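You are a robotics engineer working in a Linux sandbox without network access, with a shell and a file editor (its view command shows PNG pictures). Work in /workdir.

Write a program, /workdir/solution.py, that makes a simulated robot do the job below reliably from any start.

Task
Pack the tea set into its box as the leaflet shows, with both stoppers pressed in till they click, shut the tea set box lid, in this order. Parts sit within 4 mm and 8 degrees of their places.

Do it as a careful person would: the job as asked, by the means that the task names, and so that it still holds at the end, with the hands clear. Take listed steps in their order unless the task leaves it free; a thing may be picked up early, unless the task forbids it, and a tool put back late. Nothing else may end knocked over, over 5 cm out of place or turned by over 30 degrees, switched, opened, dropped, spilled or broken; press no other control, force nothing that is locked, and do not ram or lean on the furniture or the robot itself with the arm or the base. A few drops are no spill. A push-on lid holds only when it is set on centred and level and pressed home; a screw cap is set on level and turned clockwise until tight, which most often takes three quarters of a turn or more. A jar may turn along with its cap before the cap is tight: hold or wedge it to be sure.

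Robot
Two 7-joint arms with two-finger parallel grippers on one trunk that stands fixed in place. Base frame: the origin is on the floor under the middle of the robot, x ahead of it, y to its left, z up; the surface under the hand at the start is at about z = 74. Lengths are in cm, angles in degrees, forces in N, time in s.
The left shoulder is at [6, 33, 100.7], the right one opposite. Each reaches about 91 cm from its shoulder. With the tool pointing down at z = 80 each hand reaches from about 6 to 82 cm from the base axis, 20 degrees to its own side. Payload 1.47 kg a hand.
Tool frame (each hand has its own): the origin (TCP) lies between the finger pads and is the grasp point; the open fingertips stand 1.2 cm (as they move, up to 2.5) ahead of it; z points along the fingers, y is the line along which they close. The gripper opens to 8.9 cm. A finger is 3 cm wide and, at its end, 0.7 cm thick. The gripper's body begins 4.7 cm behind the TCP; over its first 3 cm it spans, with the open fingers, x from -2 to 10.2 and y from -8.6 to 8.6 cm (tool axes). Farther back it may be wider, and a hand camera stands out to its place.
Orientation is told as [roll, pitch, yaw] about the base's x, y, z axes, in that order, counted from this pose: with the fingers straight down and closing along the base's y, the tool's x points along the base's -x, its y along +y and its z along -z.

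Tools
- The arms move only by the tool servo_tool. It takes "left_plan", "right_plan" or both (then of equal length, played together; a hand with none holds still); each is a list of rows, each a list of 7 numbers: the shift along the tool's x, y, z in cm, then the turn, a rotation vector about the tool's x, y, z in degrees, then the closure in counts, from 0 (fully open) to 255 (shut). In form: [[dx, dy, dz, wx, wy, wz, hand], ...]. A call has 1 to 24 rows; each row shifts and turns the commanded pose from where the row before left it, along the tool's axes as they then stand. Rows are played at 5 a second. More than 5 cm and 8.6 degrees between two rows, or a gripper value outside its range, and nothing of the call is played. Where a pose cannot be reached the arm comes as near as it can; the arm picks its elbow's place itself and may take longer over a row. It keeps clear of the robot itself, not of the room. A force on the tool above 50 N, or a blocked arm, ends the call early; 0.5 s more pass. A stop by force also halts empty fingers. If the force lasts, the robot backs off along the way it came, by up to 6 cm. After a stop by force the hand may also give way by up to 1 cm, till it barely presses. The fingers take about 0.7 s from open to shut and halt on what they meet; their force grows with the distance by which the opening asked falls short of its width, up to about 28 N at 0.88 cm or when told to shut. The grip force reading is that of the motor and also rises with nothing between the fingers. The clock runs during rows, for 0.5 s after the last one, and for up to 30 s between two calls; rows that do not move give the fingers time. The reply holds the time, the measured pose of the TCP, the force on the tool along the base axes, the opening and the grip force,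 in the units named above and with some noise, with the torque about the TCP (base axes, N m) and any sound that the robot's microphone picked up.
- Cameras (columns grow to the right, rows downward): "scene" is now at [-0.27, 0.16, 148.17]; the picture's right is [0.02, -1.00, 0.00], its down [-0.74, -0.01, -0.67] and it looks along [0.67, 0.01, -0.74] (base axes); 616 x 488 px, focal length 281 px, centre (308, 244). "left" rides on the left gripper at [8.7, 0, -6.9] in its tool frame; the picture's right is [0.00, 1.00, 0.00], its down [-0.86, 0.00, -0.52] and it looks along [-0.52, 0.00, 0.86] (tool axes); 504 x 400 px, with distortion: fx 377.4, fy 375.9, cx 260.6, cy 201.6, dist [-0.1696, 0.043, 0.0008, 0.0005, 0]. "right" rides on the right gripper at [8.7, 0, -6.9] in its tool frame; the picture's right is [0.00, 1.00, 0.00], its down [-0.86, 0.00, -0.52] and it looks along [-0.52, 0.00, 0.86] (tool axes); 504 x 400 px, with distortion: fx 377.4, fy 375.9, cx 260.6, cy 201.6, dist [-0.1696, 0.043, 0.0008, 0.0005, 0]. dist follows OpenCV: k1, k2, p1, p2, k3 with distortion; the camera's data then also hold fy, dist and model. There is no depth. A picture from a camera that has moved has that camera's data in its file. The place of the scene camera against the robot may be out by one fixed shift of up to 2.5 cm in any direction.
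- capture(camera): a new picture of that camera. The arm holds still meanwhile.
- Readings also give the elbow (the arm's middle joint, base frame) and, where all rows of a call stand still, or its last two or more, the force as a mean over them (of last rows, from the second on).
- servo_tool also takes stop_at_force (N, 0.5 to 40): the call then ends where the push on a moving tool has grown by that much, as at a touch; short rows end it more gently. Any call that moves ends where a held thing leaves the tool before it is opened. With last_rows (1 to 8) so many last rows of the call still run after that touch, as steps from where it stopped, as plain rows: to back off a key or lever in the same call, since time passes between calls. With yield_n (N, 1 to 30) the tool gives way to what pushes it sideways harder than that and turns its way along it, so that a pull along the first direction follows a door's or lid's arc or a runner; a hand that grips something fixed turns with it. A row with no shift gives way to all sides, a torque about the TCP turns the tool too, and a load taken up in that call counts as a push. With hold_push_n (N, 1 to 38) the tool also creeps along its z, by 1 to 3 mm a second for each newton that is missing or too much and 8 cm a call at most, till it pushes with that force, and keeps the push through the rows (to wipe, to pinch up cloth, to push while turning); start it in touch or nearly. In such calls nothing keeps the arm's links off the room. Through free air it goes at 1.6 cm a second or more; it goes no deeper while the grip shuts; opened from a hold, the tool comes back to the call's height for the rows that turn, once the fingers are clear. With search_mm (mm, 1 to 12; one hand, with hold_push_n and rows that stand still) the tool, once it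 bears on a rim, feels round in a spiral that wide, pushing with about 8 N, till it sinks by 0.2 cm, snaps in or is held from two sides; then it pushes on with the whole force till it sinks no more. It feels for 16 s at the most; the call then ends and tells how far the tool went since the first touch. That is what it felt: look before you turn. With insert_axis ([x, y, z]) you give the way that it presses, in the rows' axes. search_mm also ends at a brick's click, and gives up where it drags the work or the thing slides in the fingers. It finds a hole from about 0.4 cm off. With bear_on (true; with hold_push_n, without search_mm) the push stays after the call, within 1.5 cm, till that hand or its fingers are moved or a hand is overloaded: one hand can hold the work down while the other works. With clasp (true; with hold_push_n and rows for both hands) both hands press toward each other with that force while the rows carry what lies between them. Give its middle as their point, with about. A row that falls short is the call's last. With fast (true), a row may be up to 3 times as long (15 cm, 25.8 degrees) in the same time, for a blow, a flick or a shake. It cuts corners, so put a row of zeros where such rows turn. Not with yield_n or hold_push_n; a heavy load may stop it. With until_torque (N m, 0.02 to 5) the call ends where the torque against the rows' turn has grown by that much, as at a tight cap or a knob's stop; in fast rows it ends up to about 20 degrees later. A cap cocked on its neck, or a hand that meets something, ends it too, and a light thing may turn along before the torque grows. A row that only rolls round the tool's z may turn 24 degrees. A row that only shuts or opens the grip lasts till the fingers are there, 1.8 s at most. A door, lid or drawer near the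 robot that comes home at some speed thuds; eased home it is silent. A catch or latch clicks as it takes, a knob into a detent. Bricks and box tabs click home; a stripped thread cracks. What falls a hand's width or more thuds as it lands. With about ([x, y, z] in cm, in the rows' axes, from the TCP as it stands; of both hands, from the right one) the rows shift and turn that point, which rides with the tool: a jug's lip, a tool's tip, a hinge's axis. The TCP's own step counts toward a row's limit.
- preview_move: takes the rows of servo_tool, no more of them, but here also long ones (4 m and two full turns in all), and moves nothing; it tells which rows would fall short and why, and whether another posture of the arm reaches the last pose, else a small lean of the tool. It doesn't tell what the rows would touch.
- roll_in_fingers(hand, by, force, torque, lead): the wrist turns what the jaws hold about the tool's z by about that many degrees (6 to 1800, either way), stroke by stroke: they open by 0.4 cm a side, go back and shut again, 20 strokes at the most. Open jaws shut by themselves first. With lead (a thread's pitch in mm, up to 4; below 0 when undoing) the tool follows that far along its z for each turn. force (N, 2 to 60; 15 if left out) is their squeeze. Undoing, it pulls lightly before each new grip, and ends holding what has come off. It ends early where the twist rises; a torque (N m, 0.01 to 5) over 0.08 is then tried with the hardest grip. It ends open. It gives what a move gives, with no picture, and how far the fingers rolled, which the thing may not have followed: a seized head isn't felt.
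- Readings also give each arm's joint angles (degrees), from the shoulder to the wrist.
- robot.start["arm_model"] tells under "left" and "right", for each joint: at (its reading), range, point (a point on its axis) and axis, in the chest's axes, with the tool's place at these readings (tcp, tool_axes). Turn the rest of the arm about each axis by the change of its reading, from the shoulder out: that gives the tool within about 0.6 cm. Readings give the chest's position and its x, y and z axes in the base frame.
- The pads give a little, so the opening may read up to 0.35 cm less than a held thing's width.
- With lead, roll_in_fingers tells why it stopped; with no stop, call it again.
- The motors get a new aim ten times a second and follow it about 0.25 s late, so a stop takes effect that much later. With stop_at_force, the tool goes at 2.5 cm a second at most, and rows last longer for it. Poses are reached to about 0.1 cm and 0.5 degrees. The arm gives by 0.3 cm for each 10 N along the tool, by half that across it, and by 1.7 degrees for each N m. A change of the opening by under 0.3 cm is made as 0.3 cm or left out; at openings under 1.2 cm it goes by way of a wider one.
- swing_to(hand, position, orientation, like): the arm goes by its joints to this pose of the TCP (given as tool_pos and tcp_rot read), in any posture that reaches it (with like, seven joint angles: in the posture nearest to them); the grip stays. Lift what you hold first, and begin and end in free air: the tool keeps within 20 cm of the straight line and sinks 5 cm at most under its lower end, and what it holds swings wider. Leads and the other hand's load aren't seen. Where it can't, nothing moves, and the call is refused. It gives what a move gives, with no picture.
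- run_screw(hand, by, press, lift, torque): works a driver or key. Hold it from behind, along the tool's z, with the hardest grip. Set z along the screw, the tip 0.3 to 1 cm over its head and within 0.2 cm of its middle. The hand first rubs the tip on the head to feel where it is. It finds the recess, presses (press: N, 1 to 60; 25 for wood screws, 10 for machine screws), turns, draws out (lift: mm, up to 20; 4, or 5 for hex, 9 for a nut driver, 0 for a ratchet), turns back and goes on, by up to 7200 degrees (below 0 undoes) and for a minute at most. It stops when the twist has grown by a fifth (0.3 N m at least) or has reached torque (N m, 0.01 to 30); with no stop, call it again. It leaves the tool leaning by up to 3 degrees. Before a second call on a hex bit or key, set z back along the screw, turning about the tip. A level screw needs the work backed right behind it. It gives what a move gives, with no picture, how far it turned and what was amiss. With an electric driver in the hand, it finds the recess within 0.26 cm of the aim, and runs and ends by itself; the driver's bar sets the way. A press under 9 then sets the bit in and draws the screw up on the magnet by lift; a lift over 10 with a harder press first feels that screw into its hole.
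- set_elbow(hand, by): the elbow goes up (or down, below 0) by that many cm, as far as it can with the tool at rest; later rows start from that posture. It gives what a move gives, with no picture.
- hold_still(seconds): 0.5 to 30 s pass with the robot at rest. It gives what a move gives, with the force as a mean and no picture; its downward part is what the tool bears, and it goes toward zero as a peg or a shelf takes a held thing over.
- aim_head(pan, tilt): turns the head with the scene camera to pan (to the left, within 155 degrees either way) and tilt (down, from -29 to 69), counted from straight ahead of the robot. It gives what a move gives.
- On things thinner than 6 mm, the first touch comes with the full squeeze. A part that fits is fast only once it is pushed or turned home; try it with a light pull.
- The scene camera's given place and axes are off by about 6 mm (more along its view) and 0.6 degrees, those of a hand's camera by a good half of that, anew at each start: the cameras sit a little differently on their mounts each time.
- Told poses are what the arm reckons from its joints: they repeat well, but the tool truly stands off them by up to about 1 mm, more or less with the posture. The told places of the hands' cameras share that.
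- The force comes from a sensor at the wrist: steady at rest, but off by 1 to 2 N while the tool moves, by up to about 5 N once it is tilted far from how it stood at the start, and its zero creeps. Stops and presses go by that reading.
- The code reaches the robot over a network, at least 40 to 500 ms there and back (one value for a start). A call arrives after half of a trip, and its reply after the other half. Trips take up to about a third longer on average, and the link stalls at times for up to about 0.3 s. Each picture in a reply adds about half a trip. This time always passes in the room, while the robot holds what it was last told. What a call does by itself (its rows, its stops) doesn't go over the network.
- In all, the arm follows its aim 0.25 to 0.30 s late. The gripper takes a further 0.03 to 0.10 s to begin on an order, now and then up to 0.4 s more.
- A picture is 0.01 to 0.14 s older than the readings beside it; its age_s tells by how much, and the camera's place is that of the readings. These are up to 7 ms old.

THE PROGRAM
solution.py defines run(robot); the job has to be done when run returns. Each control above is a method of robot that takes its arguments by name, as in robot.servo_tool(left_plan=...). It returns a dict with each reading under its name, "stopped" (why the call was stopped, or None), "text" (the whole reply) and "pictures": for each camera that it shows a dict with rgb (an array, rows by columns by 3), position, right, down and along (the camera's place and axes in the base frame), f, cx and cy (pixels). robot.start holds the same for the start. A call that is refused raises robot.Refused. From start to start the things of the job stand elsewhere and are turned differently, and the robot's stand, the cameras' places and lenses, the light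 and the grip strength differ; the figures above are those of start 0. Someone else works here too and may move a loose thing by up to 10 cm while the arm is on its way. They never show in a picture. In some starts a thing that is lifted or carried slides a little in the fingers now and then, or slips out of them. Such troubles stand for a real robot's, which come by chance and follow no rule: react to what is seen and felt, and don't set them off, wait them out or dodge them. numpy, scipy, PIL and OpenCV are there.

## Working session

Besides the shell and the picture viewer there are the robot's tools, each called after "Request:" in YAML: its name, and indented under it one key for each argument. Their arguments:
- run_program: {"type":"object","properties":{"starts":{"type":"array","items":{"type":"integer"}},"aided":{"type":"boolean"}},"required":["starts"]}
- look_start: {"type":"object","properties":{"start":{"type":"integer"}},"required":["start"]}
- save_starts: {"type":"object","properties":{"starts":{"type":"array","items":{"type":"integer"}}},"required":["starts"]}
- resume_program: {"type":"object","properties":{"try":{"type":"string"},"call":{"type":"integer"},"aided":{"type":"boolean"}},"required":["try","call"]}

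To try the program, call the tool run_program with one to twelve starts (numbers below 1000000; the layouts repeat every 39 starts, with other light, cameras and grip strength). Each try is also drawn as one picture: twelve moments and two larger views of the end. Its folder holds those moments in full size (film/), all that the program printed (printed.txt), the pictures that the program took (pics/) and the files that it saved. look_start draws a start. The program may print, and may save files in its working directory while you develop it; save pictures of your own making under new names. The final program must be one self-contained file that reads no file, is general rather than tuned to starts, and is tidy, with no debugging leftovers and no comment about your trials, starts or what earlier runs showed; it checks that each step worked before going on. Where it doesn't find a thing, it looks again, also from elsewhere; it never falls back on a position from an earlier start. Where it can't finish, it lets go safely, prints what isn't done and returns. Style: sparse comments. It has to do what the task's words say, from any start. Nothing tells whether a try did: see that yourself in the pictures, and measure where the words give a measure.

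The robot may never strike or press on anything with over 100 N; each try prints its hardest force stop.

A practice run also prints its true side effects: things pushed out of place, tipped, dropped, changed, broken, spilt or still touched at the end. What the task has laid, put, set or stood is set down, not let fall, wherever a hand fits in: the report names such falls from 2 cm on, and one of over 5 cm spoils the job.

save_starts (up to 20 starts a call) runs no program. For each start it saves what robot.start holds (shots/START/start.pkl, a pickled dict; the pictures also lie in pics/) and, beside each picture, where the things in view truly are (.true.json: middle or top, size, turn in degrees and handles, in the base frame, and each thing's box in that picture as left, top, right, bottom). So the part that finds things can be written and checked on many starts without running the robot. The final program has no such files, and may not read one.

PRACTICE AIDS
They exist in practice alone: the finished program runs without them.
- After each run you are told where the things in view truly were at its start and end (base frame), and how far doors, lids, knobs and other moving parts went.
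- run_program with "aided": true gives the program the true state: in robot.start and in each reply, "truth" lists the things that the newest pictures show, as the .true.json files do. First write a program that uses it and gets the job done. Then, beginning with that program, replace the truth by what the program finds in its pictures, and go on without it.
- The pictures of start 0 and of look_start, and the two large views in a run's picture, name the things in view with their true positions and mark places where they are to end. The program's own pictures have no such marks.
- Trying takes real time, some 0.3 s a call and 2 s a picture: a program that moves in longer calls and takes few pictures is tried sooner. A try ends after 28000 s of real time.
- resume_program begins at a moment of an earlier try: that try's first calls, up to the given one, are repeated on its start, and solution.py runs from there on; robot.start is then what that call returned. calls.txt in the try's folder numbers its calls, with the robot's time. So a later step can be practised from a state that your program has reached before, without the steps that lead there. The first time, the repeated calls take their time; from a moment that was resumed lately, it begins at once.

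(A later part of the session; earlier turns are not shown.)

```bash
cd /workdir/dev; python3 fin.py 057 2>&1 | cut -c1-220; sh ev.sh 057_start190 240 280 250 | grep -v "note missing"; sh ev.sh 057_start192 236 300 200; grep -E "judge" ../runs/057_start192/trace.txt | sed -n 8,20p | cut -c1-200
```

```text
057_start188 133 unseen [] worst 0.22 tea pet@131 [0.   0.03 0.13] y1 t7
057_start189 131 unseen ['white stopper'] worst 0.16 
057_start190 127 unseen ['black stopper'] worst 0.44 tea pet@126 [0.01 0.08 0.43] y2 t46
057_start191 98 unseen [] worst 0.17 tea pet@96 [0.02 0.1  0.13] y0 t7
057_start192 106 unseen [] worst 0.45 pot@105 [0.35 0.1  0.02] y0 t0 | pot lid@105 [ 0.4  -0.2   0.06] y0 t0
057_start193 89 unseen [] worst 0.18 
!! Setback: injected slip
245 PIC 48 left seek>close_up>look>look
247 PIC 49 left examine>close_up>look>look
249 PIC 50 left examine>close_up>look>look
251 PIC 51 left examine>close_up>look>look
 ## fit_fallen any_way_up black stopper False match 0.45 lean 149 dir -92 [49.81 26.36 77.34] from [50.96 26.97 77.36] views 3
 ## seek ('black stopper', ([49.92, 23.99, 84.3 ]), [('caddy stopper', [49.9, 26.5, 78.2], 89)])
253 PIC 52 left fill>survey>look>look
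255 PIC 53 left fill>survey>look>look
259 PIC 54 right fill>survey>look>look
261 PIC 55 right fill>survey>look>look
263 PIC 56 right fill>survey>look>look
265 PIC 57 right fill>survey>look>look
269 PIC 58 left fill>survey>look>look
272 PIC 59 left fill>survey>look>look
275 PIC 60 right fill>survey>look>look
277 PIC 61 right fill>survey>look>look
!! Setback: the black stopper cannot be reached
279 PIC 62 right fill>survey>look>look
!! Setback: the black stopper cannot be reached
!! Setback: the black stopper cannot be reached
!! Setback: the black stopper cannot be reached
!! Setback: the black stopper cannot be reached
 ## feel_down (None, (0.04))
241 PIC 57 right pack>sits_well>look>look
 ## sits_well ('strainer', True, ([-0.03, -0.05, 0.03, -1.1 , -1.32, 0. ]), ('true', [-0.1, -0.0, 0.03], 'yaw', 0, 'tilt', 0, 'box', [0.13, 0.1]))
247 PIC 58 left stage>reach_for>look>look
 ## note missing pot lid | extra 
!! Setback: the pot lid is not where it was seen
250 PIC 59 left <genexpr>>survey>look>look
 ## note missing | extra 
253 PIC 60 left stage>reach_for>look>look
 ## note missing pot lid | extra 
!! Setback: the pot lid is not where it was seen
256 PIC 61 left <genexpr>>survey>look>look
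 ## note missing | extra 
259 PIC 62 left stage>reach_for>look>look
 ## note missing pot lid | extra 
!! Setback: the pot lid is not where it was seen
263 PIC 63 left <genexpr>>survey>look>look
 ## note missing | extra 
267 PIC 64 left stage>reach_for>look>look
 ## note missing pot lid | extra 
!! Setback: the pot lid is not where it was seen
270 PIC 65 left <genexpr>>survey>look>look
 ## note missing | extra 
273 PIC 66 left stage>reach_for>look>look
 ## note missing pot lid | extra 
!! Setback: the pot lid is not where it was seen
276 PIC 67 left <genexpr>>survey>look>look
 ## note missing | extra 
279 PIC 68 left stage>reach_for>look>look
 ## note missing pot lid | extra 
!! Setback: the pot lid is not where it was seen
283 PIC 69 left <genexpr>>survey>look>look
 ## note missing | extra 
287 PIC 70 left stage>reach_for>look>look
 ## reach_for ('pot lid', ([84.93, 33.68, 74. ]), -132, 'left', ([ 84.52, 34.31, 78.04, -56.83, 48. ]), ([44.8 , 42.27, 78.04, 75.03, 48. ]), (0.0), ('true', [0.3, 0.09, 0.03], 'yaw', 1, 'tilt', 0, 'b
 REFUSED swing_to it found no way there; nothing moved
300 PIC 71 left stage>set_down>look>look
 ## note missing | extra 
    judge []
    judge []
    judge []
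    judge []
    judge []
    judge []
    judge [('pot lid', 0.74, 0.55, [0.01, -0.01])]
    judge [('lid rest', 1.0, 1.0, [-0.01, -0.05])]
    judge [('scoop', 0.99, 1.0, [0.03, -0.08])]
    judge [('tea pet', 0.85, 1.0, [-0.0, 0.03])]
    judge [('pot lid', 0.32, 1.0, [0.22, 0.19]), ('cup', 0.98, 1.0, [0.11, 0.08])]
    judge []
    judge [('pot lid', 0.35, 1.0, [0.23, 0.04]), ('cup', 0.87, 1.0, [0.1, -0.14])]
```

```bash
cd /workdir/dev; ./py v1.py 057_start192 1 58 59 70; sed -n '/^def judge/,/^def find_pockets/p' ../src/c_vision.py; sed -n '/^def likeness/,/^def patches/p' ../src/c_vision.py; sh tr.sh 057_start192 243 247 160;  sh tr.sh 057_start192 284 287 160
```

```text
def judge(view, guesses):
    """Sightings for those of the guesses (kind, pose on the table) that the picture bears out."""
    sightings = []
    for kind, pose in guesses:
        pose = search(view, np.r_[silhouette(view, kind, pose, 32), kind.inner[::2]], pose, 1.3, 0.16,
                      (0,) if kind.round else (-5, 0, 5))
        if likeness(view, kind, pose)[0] > 0.15:
            pose, agree = fit_part([view], kind, pose, (1, 1, 0, 0, 0, 0 if kind.round else 10), (0.3, 0.2, 0.15))
            score, shown = likeness(view, kind, pose)
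            score *= np.sqrt(agree) * min(1, shown / 0.7) * FAINT.get(kind, 1)
            if shown > 0.55 and score > 0.3:
                sightings.append(Sighting(kind, pose, score, shown))
    return sightings


def detect(view, sightings):
    """The sightings in one list for each thing, the likeliest first."""
    groups, taken = [], np.zeros(view.covered.shape, np.uint8)
    for one in sorted(sightings, key=lambda s: -s.score - 0.12 * s.kind.radius - 0.3 * (s.kind is BLACK_CADDY and s.score > 0.48)):
        rivals = [group for group in groups
                  if norm((group[0].pose - one.pose)[:2, 3]) < 0.85 * (group[0].kind.radius + one.kind.radius)]
        points = apply(one.pose, one.kind.cloud)
        if rivals:
            if all(other.kind is not one.kind for other in rivals[0]) and one.kind.colour == rivals[0][0].kind.colour:
                rivals[0].append(one)
        elif one.score > 0.42 and view.sample(view.project(points), taken, 0).mean() < 0.5:
            groups.append([one])
            view.paint(points, taken)
    return groups


def foam_edges(view, box):
    """The pockets and the foam's border, which a wall hides where the camera looks over it."""
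    walls = WALL_EDGES.copy()
    toward = apply(inverse(box), view.position) - walls[:, 0]
    walls[(toward * np.cross(walls[:, 1], UP)).sum(1) < 0, 0, 2] = RIM
    return np.r_[BOX_EDGES, walls]


def find_pockets(view, box, reach):
def likeness(view, kind, pose):
    """How much the picture looks like this kind at this pose, and the share of its outline in view."""
    edges = silhouette(view, kind, pose)
    pixels, normals = on_screen(view, edges, pose)
    shown = view.shows(apply(pose, edges[:, 0]))
    if shown.sum() < 12:
        return 0.0, 0.0
    pixels, normals, scale = pixels[shown], normals[shown], float(view.scale(pose[:3, 3]))

    def crisp(pixels, normals):
        return crispness(view, pixels, normals, max(1.5, 0.08 * scale)).mean()

    def around(*distances):
        return np.nan_to_num(view.sample(pixels[:, None] + normals[:, None] * np.c_[list(distances)] * scale), nan=4.0)

    inside, outside = around(-0.2, -0.4, -0.6), around(max(0.3, 3.5 / scale))
    table = np.percentile(around(1.0, 1.5)[..., 2], 65)
    heart = view.sample(view.project(apply(pose, circle(*kind.heart[:2], 16))))
    runs_on = coloured(outside, kind.colour, inside[..., 2].mean() + 0.4 if kind.colour == 'black' else table)
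    sharp = crisp(pixels, normals)
    signs = np.array([sharp, crisp(*on_screen(view, kind.inner, pose)) if kind.rings else sharp,
                      coloured(inside, kind.colour, table).mean(), 1 - runs_on.mean(),
                      (norm(outside[..., :2]) < 0.1).mean(), coloured(heart, kind.heart[2], table).mean()])
    return float(np.prod((0.1 + 0.9 * signs)**[0.75, 0.15, 0.3, 0.6, 0.25, 0.35])), shown.mean()


def patches(view, colours, scale):
243 375 r park>go>swing 0 [28.03 -47.98 112.] [-0.1 10.3 169.8] F [-1.1 0. -0.3] o 7.11 0.0 
244 377 l travel>go>grip 1 [28.02 48.03 111.96] [0. 10.1 -169.9] F [0.1 -0.3 -0.3] o 2.31 0.1 
245 380 l travel>go>swing 0 [83.39 36.25 83.98] [0.1 48.1 123.8] F [0.7 -0.6 -0.7] o 2.31 0.0 
246 382 l travel>go>swing 0 [84.57 34.47 82.04] [0.1 48.1 123.8] F [0.5 -0.1 -1.] o 2.31 0.2 
247 PIC 58 left reach_for>look>look
 judge []
 ## note missing pot lid | extra 
!! Setback: the pot lid is not where it was seen
284 434 l travel>go>grip 1 [77.1 44.33 90.57] [0. 30.9 120.1] F [0.6 -0.3 -0.5] o 2.37 0.0 
285 434 l travel>go>swing 0 [77.39 45.02 90.56] [0. 35.4 123.1] F [0.1 -0.5 -0.8] o 2.37 0.1 
286 436 l travel>go>swing 0 [84.54 34.34 82.14] [-0.1 47.9 123.1] F [0.3 -0.5 -0.2] o 2.37 0.1 
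287 PIC 70 left reach_for>look>look
 judge [('pot lid', 0.74, 0.55, [0.01, -0.01])]
 ## reach_for ('pot lid', ([84.93, 33.68, 74.]), -132, 'left', ([84.52, 34.31, 78.04, -56.83, 48.]), ([44.8 , 42.27, 78.04, 75.03, 48.]), (0.0), ('true', [0.3, 
```

View /workdir/dev/v.png

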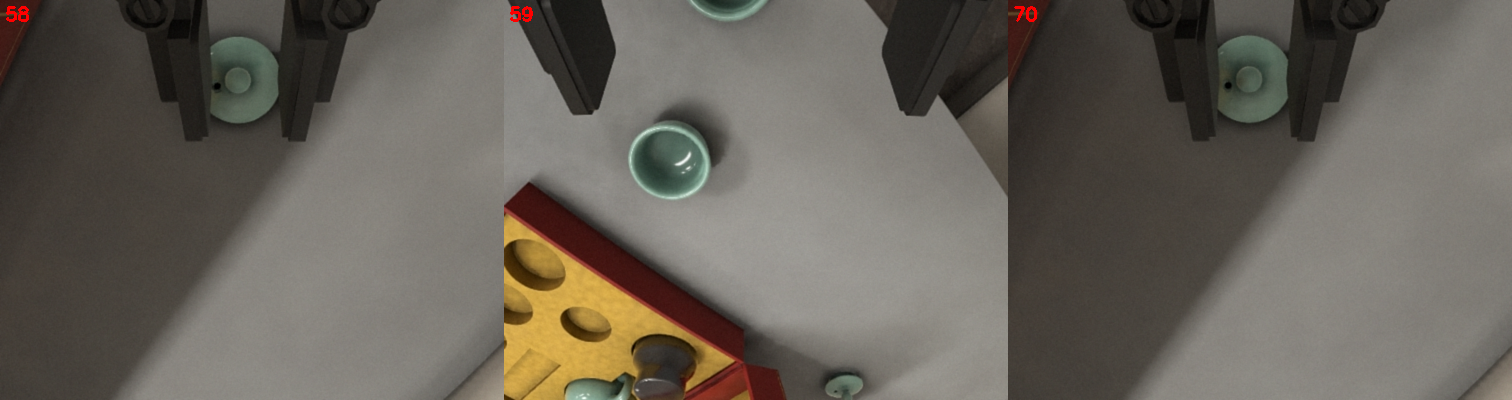

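```bash
cd /workdir; wc -l src/*.py; cat dev/build.sh; sed -n 1,330p src/g_job.py
```

```text
   371 src/a_models.py
   246 src/b_arm.py
   459 src/c_vision.py
    87 src/d_scene.py
   240 src/e_world.py
   375 src/f_plan.py
   752 src/g_job.py
  2530 total
#!/bin/sh
cd /workdir; cat src/*.py > solution.py; [ "$1" = final ] || cat dev/trace.py >> solution.py; python3 -c "import ast;ast.parse(open('solution.py').read())"


# ---------------------------------------------------------------- the job

RESETTINGS = 4      # how often a part that does not sit well is taken up again
YIELDING = 0.03     # cm by which the hand gives way to the lid for each N


class Packer:
    def __init__(self, robot):
        self.robot, self.world = robot, World()
        self.arms = [Arm(robot, side) for side in SIDES]
        self.planner = Planner(self.world, self.arms)
        self.head_error, self.tries, self.resettings = np.zeros(3), Counter(), Counter()
        self.origins = {}       # for each arm, the part that it took last and how
        self.lowering = []      # the moves that have lowered the lid
        self.leading = None     # the move of the hand that took the lid last
        self.recent = []        # the views since a part was last taken
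        self.examined = []      # (kind, place) where a fallen part was looked for
        self.fell = {}          # where a part of each kind has last left the hand by itself

    def free_arms(self):
        return [arm for arm in self.arms if arm not in self.planner.holds and arm.load is None]

    # Moving and looking

    def go(self, arm, goal, opening=None):
        opening = arm.opening if opening is None else opening
        arm.grip(min(opening, arm.opening))
        route = self.planner.route(arm, goal)
        for _ in range(30):
            joints, pose = route.pop(0)
            stopped = arm.swing((joints, pose))
            if arm.heard('thud') and self.world.angle and not (self.planner.holds or self.world.in_doubt):
                self.world.in_doubt = True
                raise Mishap('something has fallen, perhaps the lid')
            if stopped or norm(arm.pose[:3, 3] - pose[:3, 3]) > 1.5:
                if arm.load is None or arm.holds_load():
                    arm.back_off()
                    self.world.in_doubt = not self.planner.holds
                raise Mishap(f'the {arm.side} hand did not arrive: {stopped}')
            if not route:
                return arm.grip(opening)
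            if np.abs(arm.posture[0] - joints).max() > 0.3:
                route = self.planner.route(arm, goal)
        raise Mishap(f'the {arm.side} hand did not arrive')

    def park(self, arm):
        if arm not in self.planner.holds and norm(arm.state[:3] - arm.home[:3]) > 3:
            self.go(arm, arm.home)

    def travel(self, arm, goal, opening=None):
        for other in set(self.arms) - {arm}:
            self.park(other)
        self.go(arm, goal, opening)

    def look(self, arm):
        view = arm.look()
        view.solids = self.world.solids()
        for holder, balls in self.planner.holds.items():
            if holder is not arm:
                view.cover_balls(balls[:, :3], balls[:, 3] - 1.5)
        self.recent = self.recent[-40:] + [view]
        return view

    def viewpoints(self, arm, targets, distance):
        """Free states, at random, from which the hand's camera looks at the targets."""
        random = self.planner.random
        states = np.c_[np.zeros((len(targets), 3)), random.uniform(-180, 180, len(targets)),
                       random.choice([0, 15, 31, 31, 45, 60, 75], len(targets))]
        camera = tool_frame(states) @ CAMERA
        states = arm.chain.unwound(shifted(states, targets - distance * camera[:, :3, 2] - camera[:, :3, 3]))
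        states = states[(states[:, 2] > TABLE + 11) & (np.abs(states[:, 3] - arm.chain.azimuth(states)) < 150)]
        return states[self.planner.room(arm, states, OPEN, least=3) > 3] if len(states) else states

    def imagine(self, arm, state):
        return arm.wide_view.but(pose=tool_frame(state) @ CAMERA, solids=self.world.solids())

    def look_from_head(self):
        picture = self.robot.capture(camera='scene')['pictures']['scene']
        scene = View(picture, np.median(View(picture).tone[..., :2], (0, 1)))
        scene.pose = frame(self.head_error) @ scene.told
        return scene

    def spot_box(self):
        """Find the open box with the head's camera, which is turned if it has to be."""
        for aim in (None, (0, 45), (25, 45), (-25, 45), (0, 30)):
            if aim:
                self.robot.aim_head(pan=aim[0], tilt=aim[1])
            scene = self.look_from_head()
            box, _, match = find_box(scene)
            if match > 0.75:
                return scene, box
        raise Mishap('the open box was not found')

    def prepare(self):
        for arm in self.arms[::-1]:
            arm.swing(arm.posture_at(arm.home))
            arm.wide_view = arm.look()
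        scene, box = self.spot_box()
        self.world.box = box
        self.world.furnish(scene)
        views = []
        for arm in self.arms:
            views += self.calibrate(arm)
            self.head_error = self.world.box[:3, 3] - box[:3, 3]
            scene.pose = frame(self.head_error) @ scene.told
            self.world.furnish(scene)
        for view in views:
            view.solids = self.world.solids()
            self.world.note(view)

    def calibrate(self, arm):
        """Look at the box from several sides, to find both it and how the camera sits on the hand."""
        world, views, boxes, headings = self.world, [], [], []
        for distance in (36, 21, 33, 21, 30, 36):
            targets = apply(world.box, self.planner.random.uniform((-9, -8, FOAM), (9, 3, FOAM), (400, 3)))
            edges = apply(world.box, BOX_EDGES[::8, 0])

            def merit(state):
                new = min((abs(wrap(state[3] - other)) for other in headings), default=0)
                return np.sqrt(self.imagine(arm, state).shows(edges).mean()) * (60 + new) - 0.3 * abs(state[4] - 20)

            state = max(self.viewpoints(arm, targets, distance), key=merit, default=None)
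            if state is None:
                continue
            self.travel(arm, state, OPEN)
            view = self.look(arm)
            view.solids = view.solids[1:]
            box, agree = find_pockets(view, world.box, 1.2 if views else 4.5)
            if agree > 0.4:
                world.box = box
                views.append(view)
                boxes.append(box)
                headings.append(state[3])
            if len(views) == 4:
                break
        if len(views) < 2:
            raise Mishap(f'the {arm.side} camera could not make out the box')
        arm.eye, world.box = fit_mount(views, boxes)
        around = apply(world.box, outline(rectangle(-23, 23, -16, 11, 0), 1, True)[:, 0])
        for view in views:
            view.solids = world.solids()
        tints = np.vstack([view.sample(view.project(around[view.shows(around)]))[:, :2] for view in views])
        cast = np.median(np.r_[tints[norm(tints) < 0.22], [(0, 0)]], 0)
        arm.balance = arm.balance + cast
        for view in views:
            view.tone[..., :2] -= cast
        return views

    def survey(self, enough, passes=1):
        """Look over the table till enough() holds or nothing is left to see."""
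        world = self.world
        for _ in range(20):
            doubtful = [part.at for part in world.loose() if not part.sure and world.missing()[part.kind]]
            wanted = np.vstack([world.cells[(world.seen < passes) & world.on_table(world.cells, 2)][::3], *doubtful * 60])
            if enough() or not len(wanted):
                break
            options = []
            for arm in self.free_arms():
                targets = self.planner.random.choice(wanted, 450)
                for state in self.viewpoints(arm, targets, 35 if passes == 1 else 27)[:90]:
                    effort = 150 + norm((state - arm.state) * [1, 1, 1, 0.2, 0.4]) + 0.7 * abs(state[4] - 31)
                    gain = world.in_view(self.imagine(arm, state), wanted).sum()
                    options.append((gain / effort, arm, state))
            merit, arm, state = max(options, key=lambda option: option[0], default=(0, None, None))
            if merit == 0:
                break
            self.travel(arm, state, OPEN)
            world.note(self.look(arm))
        return enough()

    def close_up(self, point, distance=22, besides=()):
        """A picture of a place from near by: from above, or from another side than these views."""
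        def effort(arm, state):
            along = (tool_frame(state) @ CAMERA)[:3, 2]
            askew = max((100 * along @ view.pose[:3, 2] for view in besides), default=0.5 * abs(state[4] - 31))
            return norm((state - arm.state) * [1, 1, 1, 0.2, 0.4]) + 4 * askew

        for farther in (0, 5, 10, 17):
            options = [(arm, state) for arm in self.free_arms()
                       for state in self.viewpoints(arm, np.tile(point, (300, 1)), distance + farther)
                       if self.world.in_view(self.imagine(arm, state), point[None])[0]]
            if options:
                arm, state = min(options, key=lambda option: effort(*option))
                self.travel(arm, state, OPEN)
                return self.look(arm)
        raise Mishap('no hand can get a close look')

    def refit_box(self, view, load=None):
        world, covered = self.world, view.covered.copy()
        for part in world.parts + [load] * bool(load):
            view.paint(apply(part.pose, part.kind.hull), covered, grow=3)
        view = view.but(covered=covered, solids=view.solids[1:])
        if view.shows(apply(world.box, BOX_EDGES[:, 0])).sum() > 30:
            box, agree = follow_box(view, world.box)
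            if agree > 0.5:
                world.set_box(box)
                world.checked = False
            elif agree < 0.35 and not world.checked:
                world.in_doubt = True
                raise Mishap('the box is not where it was')

    def check_box(self):
        """See from the head where the box stands and at which angle its lid rests."""
        world = self.world
        for arm in self.arms:
            self.park(arm)
        box, world.angle, match = find_box(self.look_from_head(), world.box, world.rest)
        if match > 0.8 and norm(twist(inverse(world.box) @ box) * [1, 1, 0, 0, 0, 0.3]) > 1:
            world.set_box(box)
        world.in_doubt, world.checked = False, True

    # Taking and putting

    def reach_for(self, part, target):
        """Bring a hand over the part and look at it from there. Gives the way to move it."""
        for looks in range(5):
            way = self.planner.way(part, target, self.free_arms())
            if way is None:
                raise Mishap(f'no grip for the {part.kind.name}')
            hover = shifted(way.take, UP * HOVER)
            if looks and norm((way.arm.state - hover) * [1, 1, 1, 0.06, 0.06]) < 1.5:
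                break
            self.travel(way.arm, hover, part.gape)
            if looks < 4:
                self.inspect(self.look(way.arm), part)
            if looks == 0 and not part.turn_seen:
                besides = self.recent[-1:] if part.kind is PITCHER else ()
                self.inspect(self.close_up(part.at + UP * part.kind.height, 17, besides), part)
        return way

    def inspect(self, view, part):
        kind = part.kind
        if not self.world.on_table(part.at):
            self.measure([view], part, 0.02)
            return
        sightings = judge(view, [(other, part.pose) for other in KINDS if other.colour == kind.colour])
        if sightings:
            part.weight = 0
            self.world.update(part, view, sightings)
        if not any(one.kind is kind and one.score > 0.35 for one in sightings):
            self.world.forget(part, 14)
            self.world.note(view)
        if part.kind is not kind or part not in self.world.parts:
            raise Mishap(f'the {kind.name} is not where it was seen')

    def take(self, part, way):
        arm, kind, world = way.arm, part.kind, self.world
        arm.align(shifted(way.take, UP * 3))
        if arm.line(way.take, 0.5, stop_at_force=6) and arm.state[2] > way.take[2] + 0.3:
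            self.give_way(arm, way.take, f'the fingers met something at the {kind.name}')
        arm.grip(part.width - SQUEEZE)
        width = float(arm.read('opening'))
        if not part.width - 0.6 < width < part.width + 0.5:
            empty = width < arm.opening + 0.2
            if empty:
                world.mirages.append((kind, part.at))
            if empty or world.on_table(part.at):
                world.forget(part, 14)
            arm.grip(part.gape)
            self.give_way(arm, way.take, f'the fingers missed the {kind.name}')
        tool = arm.pose
        across = (part.at - tool[:3, 3]) @ tool[:3, 1] * tool[:3, 1]
        turn = wrap(arm.state[3] - yaw_of(part.pose), 180) if kind is SCOOP else 0
        arm.load = Part(kind, inverse(tool) @ frame(-across) @ part.pose @ frame(turn=turn))
        world.parts.remove(part)
        self.origins[arm], self.recent = (part, way), []
        if stopped := arm.line(shifted(way.take, UP * HOVER), 1.0):
            raise Mishap(f'lifting the {kind.name} was stopped: {stopped}')

    def give_way(self, arm, state, reason):
        self.planner.setbacks.append((arm, state))
        arm.line(shifted(arm.state, UP * (state[2] + HOVER - arm.state[2])))
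        raise Mishap(reason)

    def sight_load(self, arm, jolted):
        """Measure how the held part sits in the fingers. Gives the picture and the part's pose."""
        view, tool, load = self.look(arm), arm.pose, arm.load
        kind, width = load.kind, float(arm.read('opening'))
        if not arm.holds_load():
            raise Mishap(f'the {kind.name} slipped out of the fingers')
        tip = tip_ahead(width)
        fingers = [cuboid(tool, (-1.55, 1.55), y, (tip - 5, tip + 0.05))
                   for y in ((width / 2, width / 2 + 1.3), (-width / 2 - 1.3, -width / 2))]
        close, pose = [view.but(covered=0 * view.covered, solids=fingers)], tool @ load.pose
        pads, turn = frame(apply(pose, UP * kind.contact), arm.state[3]), bool(kind.period)
        rough = fit_part(close, kind, pose, (0.5, 0.1, 0.5, 1, 5, 0), (1.0, 0.5, 0.2), False, pads)[0]
        starts = [(pose, 0.05), (rough, 0.05), *[(frame(-UP * slide) @ pose, 0.15) for slide in (0.35, 0.7, 1.05)]]
        firm, *slid = (fit_part(close, kind, start, (0.08, 0.05, rise, 0.3, 1 + 2 * jolted, 2 * turn), (0.25, 0.15, 0.1), True, pads)
                       for start, rise in starts)
        pose, agree = max(firm, *slid, key=lambda found: found[1] + 0.15 * (found is firm))
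        if agree > 0.4:
            load.pose = inverse(tool) @ pose
        return view, Part(kind, tool @ load.pose)

    def aim(self, arm, target, heading):
        """The state at which the held part stands upright at the target."""
        held, period = arm.load.pose, arm.load.kind.period
        state = np.array([0, 0, 0, heading, upright_tilt(held)])
        if period:
            state[3] += wrap(yaw_of(target) - yaw_of(tool_frame(state) @ held), period)
        return shifted(state, target[:3, 3] - (tool_frame(state) @ held)[:3, 3])

    def put(self, way, seat):
        """Lower the held part into its seat, feeling past any rim that it meets."""
        arm, world, kind = way.arm, self.world, seat.kind
        nudge = np.zeros(3)
        for attempt in range(5):
            held = arm.load.at
            self.refit_box(*self.sight_load(arm, attempt > 0))
            nudge *= norm(arm.load.at - held) < 0.35
            target = world.seat_pose(seat)
            if seat.host:
                target[:2, 3] = (target[:3, 3] + apply(world.filling(host_seat(seat)).pose, seat.at))[:2] / 2
            goal = shifted(self.aim(arm, target, way.put[3]), nudge)
            goal[2] = max(goal[2], way.put[2] + way.short - (0.1 if way.short else 1))
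            depth = 1.0 if seat.host else FOAM - seat.at[2]
            if stopped := arm.align(shifted(goal, UP * (depth + 0.5 - way.short))):
                raise Mishap(f'lowering the {kind.name} was stopped: {stopped}')
            margin = 0.45 if kind in STOPPERS or way.short else 0.2
            away = self.feel_down(arm, shifted(goal, UP * margin), apply(target, UP * depth))
            if away is not None:
                nudge += 0.16 * away
            elif self.press_home(arm, shifted(goal, UP * min(way.put[2] + way.short - goal[2], 0))):
                part = Part(kind, target, seat=seat)
                self.release(arm, part)
                return part
            arm.line(shifted(goal, UP * HOVER), 1.0)
        self.give_way(arm, goal, f'the {kind.name} does not go into its place')
```

```bash
cd /workdir; sed -n 330,760p src/g_job.py
```

```text
        self.give_way(arm, goal, f'the {kind.name} does not go into its place')

    def feel_down(self, arm, goal, mouth):
        """Go down to the goal. If the load bears on a rim on the way, gives the way off that rim."""
        free = arm.wrench(mouth)
        for _ in range(3):
            if arm.line(goal, 0.25, stop_at_force=3.5):
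                arm.line(shifted(arm.state, -0.25 * UP))
            force, torque = arm.wrench(mouth) - free
            if arm.state[2] < goal[2] + 0.2 and force[2] < 1 + 0.7 * norm(force[:2]):
                return None
            if norm(force) > 1.2:
                break
        away = force * [1, 1, 0] + np.cross(torque, UP) / arm.load.kind.extent
        return away / max(norm(away), 0.3)

    def press_home(self, arm, goal):
        if arm.load.kind not in STOPPERS:
            arm.line(goal, 0.25, stop_at_force=2)
            return True
        for force in (13, 19, 25):
            arm.line(shifted(goal, -UP * force / 8), 0.15, stop_at_force=force)
            if arm.heard('snap'):
                return True
        return False

    def release(self, arm, part):
        self.world.parts.append(part)
        arm.let_go()

    def measure(self, views, part, rise):
        """Fit a part that is in the box. Gives the share of its edges that agree."""
        kind, world, boxes = part.kind, self.world, []
        for view in views:
            self.refit_box(view)
            boxes.append(world.box)
        views = [view.but(pose=world.box @ inverse(box) @ view.pose, solids=view.solids + [world.foam()])
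                 for view, box in zip(views, boxes)]
        spread = (0.3, 0.3, rise, 2, 2 * len(views), 4 * (kind is SCOOP))
        fits = [fit_part(views, kind, part.pose, spread, (0.5, 0.25, 0.12))]
        if kind is SCOOP:       # its edges are easily mistaken for those of its slot
            fits += [fit_part(views, kind, part.pose @ frame((0, y, 0), turn), spread, (0.12, 0.1))
                     for y, turn in grid((-0.1, 0, 0.1), (-1, 0, 1))]
        part.pose, agree = max(fits, key=lambda found: found[1])
        for view in views if len(kind.marks) else ():
            turned, clarity = turn_of(view, kind, part.pose)
            if clarity > 1.8:
                part.turn_to(yaw_of(turned), clarity)
        return agree

    def sits_well(self, arm, part):
        """Whether a packed part is as the leaflet shows. In any doubt, a look from another side decides."""
        kind, views = part.kind, [self.look(arm)]

        def well():
            part.pose, part.turn_weight = self.world.seat_pose(part.seat), 2.4
            agree = self.measure(views, part, 0.12 * len(views))
            off = inverse(self.world.seat_pose(part.seat)) @ part.pose
            end_on_rim = kind is SCOOP and abs(off[2, 0]) > sin(1.7)
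            return (agree > 0.4 and norm(off[:3, 3]) < 0.38 and lean_of(off) < 5 and not end_on_rim
                    and abs(wrap(yaw_of(off), kind.period or 1)) < {POT_LID: 15, POT: 8}.get(kind, 5.5))

        if well() and part.turn_seen and kind not in (SCOOP, PITCHER):
            return True
        with suppress(Mishap):
            views.append(self.close_up(part.at + UP * kind.belly, 19, views))
        return well()

    def carry(self, way):
        try:
            self.go(way.arm, shifted(way.put, UP * HOVER))
        except Mishap:
            if way.arm.holds_load():
                self.planner.setbacks.append((way.arm, way.put))
            raise

    def pack(self, part, seat):
        way = self.reach_for(part, self.world.seat_pose(seat))
        self.take(part, way)
        self.carry(way)
        part = self.put(way, seat)
        if not self.sits_well(way.arm, part) and part.kind not in STOPPERS:
            part.seat, part.trust = None, 1.0
            raise Mishap(f'the {part.kind.name} does not sit well')

    def stage(self, part, seat, shunned=None):
        """Move the part to a place on the table from which it can be packed."""
        if way := self.planner.righting(part, self.free_arms()):
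            self.travel(way.arm, shifted(way.take, UP * HOVER), part.gape)
        elif (target := self.planner.staging(part, self.free_arms(), seat, shunned)) is not None:
            way = self.reach_for(part, target)
        else:
            return self.tow(part)
        self.take(part, way)
        self.carry(way)
        self.set_down(way.arm, part, way.put)
        return True

    def make_room(self, wanted):
        """Move away a part that stands close by."""
        near = [part for part in self.world.loose()
                if part is not wanted and part.sure and self.seat_for(part) and wanted.crowded_from(part.at)]
        near.sort(key=lambda part: norm(part.at - wanted.at))
        return any(self.stage(part, self.seat_for(part), wanted) for part in near)

    def tow(self, part):
        """Pull and turn a scoop that cannot be gripped as it lies."""
        planner, world, arms = self.planner, self.world, self.free_arms()
        if not planner.towing(part, arms):
            return False
        world.note(self.close_up(part.at))
        for _ in range(4):
            part = next(iter(world.loose(SCOOP)), None)
            if not (plan := part and planner.taking_cost(part, arms) == np.inf and planner.towing(part, arms)):
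                break
            arm, states = plan
            self.travel(arm, states[0], 0)
            on_top = arm.line(states[1], 0.4, stop_at_force=2)
            lift = arm.state[2] - states[1, 2] - 0.35 if on_top else 0
            if arm.follow(tool_frame(shifted(states[1:], UP * lift)), stop_at_force=12):
                planner.setbacks.append((arm, states[1]))
            arm.line(shifted(arm.state, UP * 3))
            world.forget(part, 14)
            world.note(self.close_up(part.at))
        return True

    def set_down(self, arm, part, goal):
        arm.line(shifted(goal, UP * 1.5), 1.0)
        arm.line(goal, 0.25, stop_at_force=3)
        pose = arm.pose @ arm.load.pose
        if part.toppled:
            arm.let_go()
            return self.seek(arm, replace(part, pose=pose))
        height = TABLE if self.world.on_table(pose[:3, 3]) else part.at[2]
        part.pose = frame([*pose[:2, 3], height], yaw_of(pose) if part.kind.period else 0)
        part.weight = part.turn_weight = 0
        part.trust = 1.0
        self.release(arm, part)
        self.world.note(self.look(arm))

    # The lid

    def sight_lid(self, arm):
        world, view = self.world, self.look(arm)
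        self.refit_box(view)
        if self.planner.holds:
            world.angle = follow_lid(view, world.box, world.angle, 10)
        elif world.angle:
            angle = follow_lid(view, world.box, world.angle, 28)
            world.angle = world.rest = angle if angle < LID_OPEN - 6 else LID_OPEN

    def take_lid(self, move):
        arm, world, handle, move.shy = move.arm, self.world, move.handle, 0
        self.travel(arm, backed_off(move.state(world.box, world.angle), HOVER), handle.gape)
        self.sight_lid(arm)
        if self.planner.holds and abs(world.angle - move.angles[0]) > 2:
            self.lead_lid(self.leading, move.angles[0])
            self.sight_lid(arm)
        state = move.state(world.box, world.angle)
        arm.align(backed_off(state, 2.5))
        move.idle = arm.read('wrist_force')
        if arm.line(state, 0.5, stop_at_force=3):
            move.shy = min(norm((arm.state - state)[:3]) + 0.2, 0.7)
            arm.line(move.state(world.box, world.angle), 0.5, stop_at_force=3)
        if norm((arm.state - state)[:3]) < 0.9:
            arm.grip(max(handle.width - 0.6, 0.1))
        self.check_lid(move, 'the fingers missed the lid')
        self.planner.holds[arm], self.leading = arm.balls(arm.posture), move

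    def check_lid(self, move, reason, failed=False):
        if failed or abs(move.arm.read('opening') - move.handle.width) > 0.2:
            self.planner.setbacks.append((move.arm, move.arm.state))
            self.let_lid_go(move.arm)
            self.world.in_doubt = not self.planner.holds
            raise Mishap(reason)

    def let_lid_go(self, arm):
        arm.grip(min(arm.opening + 2.2, OPEN))
        self.planner.holds.pop(arm, None)
        self.lowering = self.lowering if self.planner.holds else []
        arm.line(backed_off(arm.state, HOVER), 1.0)

    def lead_lid(self, move, end):
        """Turn the held lid to this angle. The box is light, so the hand yields to any pull in the lid's plane."""
        world, arm = self.world, move.arm

        def axes(angle):
            return lid_frame(world.box, angle)[:3, :3]

        give = (arm.state - move.state(world.box, world.angle))[:3] @ axes(world.angle)
        angles = np.linspace(world.angle, end, 2 + int(abs(end - world.angle) / 4))[1:]
        for stretch in np.array_split(angles, (len(angles) + 1) // 2):
            stopped = arm.follow(tool_frame([shifted(move.state(world.box, a), axes(a) @ give) for a in stretch]))
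            world.angle = stretch[-1]
            self.check_lid(move, 'the lid got away from the hand', stopped)
            pull = (arm.read('wrist_force') - move.idle) @ axes(world.angle)
            give += np.clip(YIELDING * pull, -0.3, 0.3) * [1, 1, 0]
        self.planner.holds[arm] = arm.balls(arm.posture)

    def swing_lid(self, move):
        """Take the lid through the move; the hand keeps hold of it unless it ends open or shut."""
        world, arm, end = self.world, move.arm, move.angles[-1]
        for other in set(self.arms) - {arm}:
            if other in self.planner.holds:
                self.let_lid_go(other)
            self.park(other)
        self.lead_lid(move, np.clip(end, 4, LID_OPEN - 2))
        if end == 0:
            aside = (arm.state - move.state(world.box, world.angle))[:3] * [1, 1, 0]
            arm.follow(tool_frame([shifted(move.state(world.box, a), aside) for a in np.linspace(3.6, -0.8, 16)]), stop_at_force=7)
            self.check_lid(move, 'something keeps the lid from shutting', arm.state[2] > move.state(world.box, 2.8)[2])
        world.angle = end
        if end in (0, LID_OPEN):
            self.let_lid_go(arm)
        if end == LID_OPEN:
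            self.sight_lid(arm)

    def lower_lid(self, moves):
        for move in moves:
            self.take_lid(move)
            self.lowering.append(move)
            self.swing_lid(move)

    def raise_lid(self):
        """Play backward the moves that have lowered the lid."""
        while self.lowering:
            move = self.lowering[-1].reversed()
            if move.arm not in self.planner.holds:
                self.take_lid(move)
            self.swing_lid(move)
            self.lowering = self.lowering[:-1]

    def seat_for(self, part):
        return next((seat for seat in self.world.empty_seats() if seat.kind is part.kind), None)

    def blocked(self, wanted):
        """This part, and those that the open lid keeps from being taken or would rest on."""
        planner, world = self.planner, self.world
        with planner.supposing(LID_OPEN, {}):
            return [part for part in world.loose() if part is wanted or (part.sure and self.seat_for(part) and (
                world.under_lid(part) or planner.taking_cost(part, self.arms) == np.inf))]

    def fetch_blocked(self, wanted=None):
        """While one hand holds the lid down, the other brings out what stands behind it."""
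        tried = []
        for _ in range(len(self.blocked(wanted)) + 3):
            if parts := [part for part in self.blocked(wanted) if part not in tried]:
                tried.append(min(parts, key=lambda part: self.planner.taking_cost(part, self.free_arms())))
                self.attempt(self.stage, tried[-1], self.seat_for(tried[-1]))
                self.survey(lambda: not self.world.missing(), 0)

    def clear_behind_lid(self, wanted):
        planner, blocked, options = self.planner, self.blocked(wanted), []
        for moves, angle, holds in planner.lowerings():
            with planner.supposing(angle, holds):
                arms = self.free_arms()
                if (planner.staging(wanted, arms, self.seat_for(wanted)) is not None
                        or planner.towing(wanted, arms) or planner.righting(wanted, arms)):
                    effort = sum(min(planner.taking_cost(part, arms), 5) for part in blocked)
                    options.append((effort + sum(move.cost + 2 for move in moves), moves))
        if options:
            self.lower_lid(min(options, key=lambda option: option[0])[1])
            self.fetch_blocked(wanted)
            self.raise_lid()
        return bool(options)

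    def bring_lid_to(self, angle):
        self.raise_lid()
        if self.world.in_doubt:
            self.check_box()
        if bool(self.world.angle) != bool(angle):
            moves = self.planner.lid_moves(self.arms, 0)
            if not moves:
                raise Mishap('no grip on the lid')
            if angle:
                self.lowering = moves
                self.raise_lid()
            else:
                self.lower_lid(moves)
            self.check_box()
            if bool(self.world.angle) != bool(angle):
                raise Mishap('the lid did not stay where it was led')

    # The whole

    def find(self, kind):
        """Loose parts of this kind; looks for them if none is known."""
        world = self.world

        def known():
            return any(part.sure for part in world.loose(kind))

        fell_in_box = kind in self.fell and world.in_box(self.fell[kind])
        if not any(self.survey(known, passes) for passes in range(3)) and not fell_in_box:
            lowest = {tuple(holds): moves for moves, _, holds in list(self.planner.lowerings())[::-1]}
            for moves in sorted(lowest.values(), key=len):
                if not known() and world.hidden_by_lid():
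                    self.lower_lid(moves)
                    self.survey(known, 2)
                    self.fetch_blocked()
                    self.raise_lid()
        if not known() and not self.examine(kind, self.fell.get(kind, world.box[:3, 3])):
            world.seen[:] = 0
            self.survey(known)
        return [part for part in world.loose(kind) if part.sure] or world.loose(kind)

    def fill(self, seat):
        parts = self.find(seat.kind)
        if not parts:
            self.tries[seat] += 2
            raise Mishap(f'no {seat.kind.name} was found')
        if inside := [part for part in parts if norm(part.at - self.world.seat_pose(seat)[:3, 3]) < 0.8 and not part.toppled]:
            self.resettings[seat] += 1
            if self.resettings[seat] > RESETTINGS:
                inside[0].seat = seat
                return
        parts = inside or [part for part in parts if not self.world.on_table(part.at)] or parts
        ways = {part: way for part in parts if (way := self.planner.way(part, self.world.seat_pose(seat), self.arms))}
        if ways:
            self.pack(min(ways, key=lambda part: ways[part].cost), seat)
        elif not any(self.stage(part, seat) or self.clear_behind_lid(part) or self.make_room(part) for part in parts):
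            self.survey(lambda: False)
            raise Mishap(f'the {seat.kind.name} cannot be reached')

    def recover(self, arm):
        """Empty the hand: set its part back where it was taken, or look for one that has slipped out."""
        for _ in range(3):
            if arm.holds_load():
                part, way = self.origins[arm]
                with suppress(Mishap):
                    self.go(arm, shifted(way.take, UP * HOVER))
                    self.set_down(arm, part, way.take)
        if arm.load and not arm.holds_load():
            lost, arm.load = replace(self.origins[arm][0], pose=arm.pose @ arm.load.pose), None
            self.seek(arm, lost)

    def seek(self, arm, lost):
        """See where and how a part has come to rest that was last known in this hand."""
        world, self.fell[lost.kind], self.recent, self.examined = self.world, lost.at, [], []
        world.forget(lost, 20)
        arm.line(shifted(arm.state, UP * 5))
        arm.sounds = ''
        self.close_up(np.array([*lost.at[:2], TABLE + FOAM]), 30)
        if not self.examine(lost.kind, lost.at) and (seat := self.seat_for(lost)) and seat.host:
            # On its host it is hard to tell from the host's neck, so the fingers will try there.
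            if norm((world.seat_pose(seat)[:3, 3] - lost.at)[:2]) < 5:
                world.parts.append(Part(lost.kind, world.seat_pose(seat), {lost.kind: 1e3}, 1.0))

    def examine(self, kind, near):
        """Look from several sides at what could be a fallen part. Gives whether it was found."""
        world = self.world
        points = np.reshape(world.strays(self.recent, kind), (-1, 3))
        for _ in range(4):
            for other, tried in self.examined:
                points = points[(norm(points - tried) > 3) | (other is not kind)]
            if not len(points):
                break
            sightings = (norm(points[:, None] - points) < 2.5).sum(1)
            point, views = points[(norm(points - near) / 12 - np.log(sightings)).argmin()], []
            self.examined.append((kind, point))
            with suppress(Mishap):
                for _ in range(3):
                    views.append(self.close_up(point + 2 * UP, 21, views))
            pose, match = world.fit_fallen(views, kind, point) if views else (None, 0)
            if match > 0.33:
                for place in (world.seat_pose(seat)[:3, 3] for seat in world.empty_seats() if seat.kind is kind):
                    if lean_of(pose) < 12 and norm((place - pose[:3, 3])[:2]) < 0.7:
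                        pose = frame(place, yaw_of(pose))
                part = Part(kind, pose, {kind: 1e3}, 1.0)
                world.parts = [other for other in world.parts if other.seat or not within(other.at, [part])] + [part]
                world.note(views[0])
                return True
        return False

    def attempt(self, step, *arguments, **options):
        """Whether the step went through. If not, the hands are emptied."""
        try:
            step(*arguments, **options)
        except Exception as mishap:
            print(f'Setback: {mishap}')
            for arm in self.arms:
                with suppress(Exception):
                    self.recover(arm)
            return False
        return True

    def work(self):
        world, tries = self.world, self.tries
        if not any(self.attempt(self.prepare) for _ in range(2)):
            return
        self.attempt(self.survey, lambda: not world.missing())
        for limit in (7, 12):
            while seat := next((seat for seat in world.empty_seats() if tries[seat] < limit and world.ready_for(seat)), None):
                tries[seat] += 1
                if self.attempt(self.bring_lid_to, LID_OPEN):
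                    self.attempt(self.fill, seat)
        for _ in range(0 if world.empty_seats() else 5):
            self.attempt(self.bring_lid_to, 0)

    def finish(self):
        """Let go of everything, take the hands away and tell what is not done."""
        for arm in self.arms:
            self.attempt(self.recover, arm)
            if arm.load:
                self.attempt(arm.line, shifted(arm.state, UP * (TABLE - arm.state[2])), 0.5, stop_at_force=3)
                self.attempt(arm.let_go)
        self.attempt(self.raise_lid)
        for arm in self.arms:
            if arm in self.planner.holds:
                self.attempt(self.let_lid_go, arm)
            self.attempt(self.park, arm)
        undone = [f'the {seat.kind.name} is not packed' for seat in self.world.empty_seats()]
        undone += [f'the {seat.kind.name} may not sit right' for seat, count in self.resettings.items() if count > RESETTINGS]
        undone += ['the lid is not shut'] * bool(self.world.angle or self.world.in_doubt)
        print('Not done: ' + '; '.join(undone) if undone else 'The tea set is packed and the lid is shut.')


def run(robot):
    packer = Packer(robot)
    try:
        packer.work()
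    finally:
        packer.finish()
```

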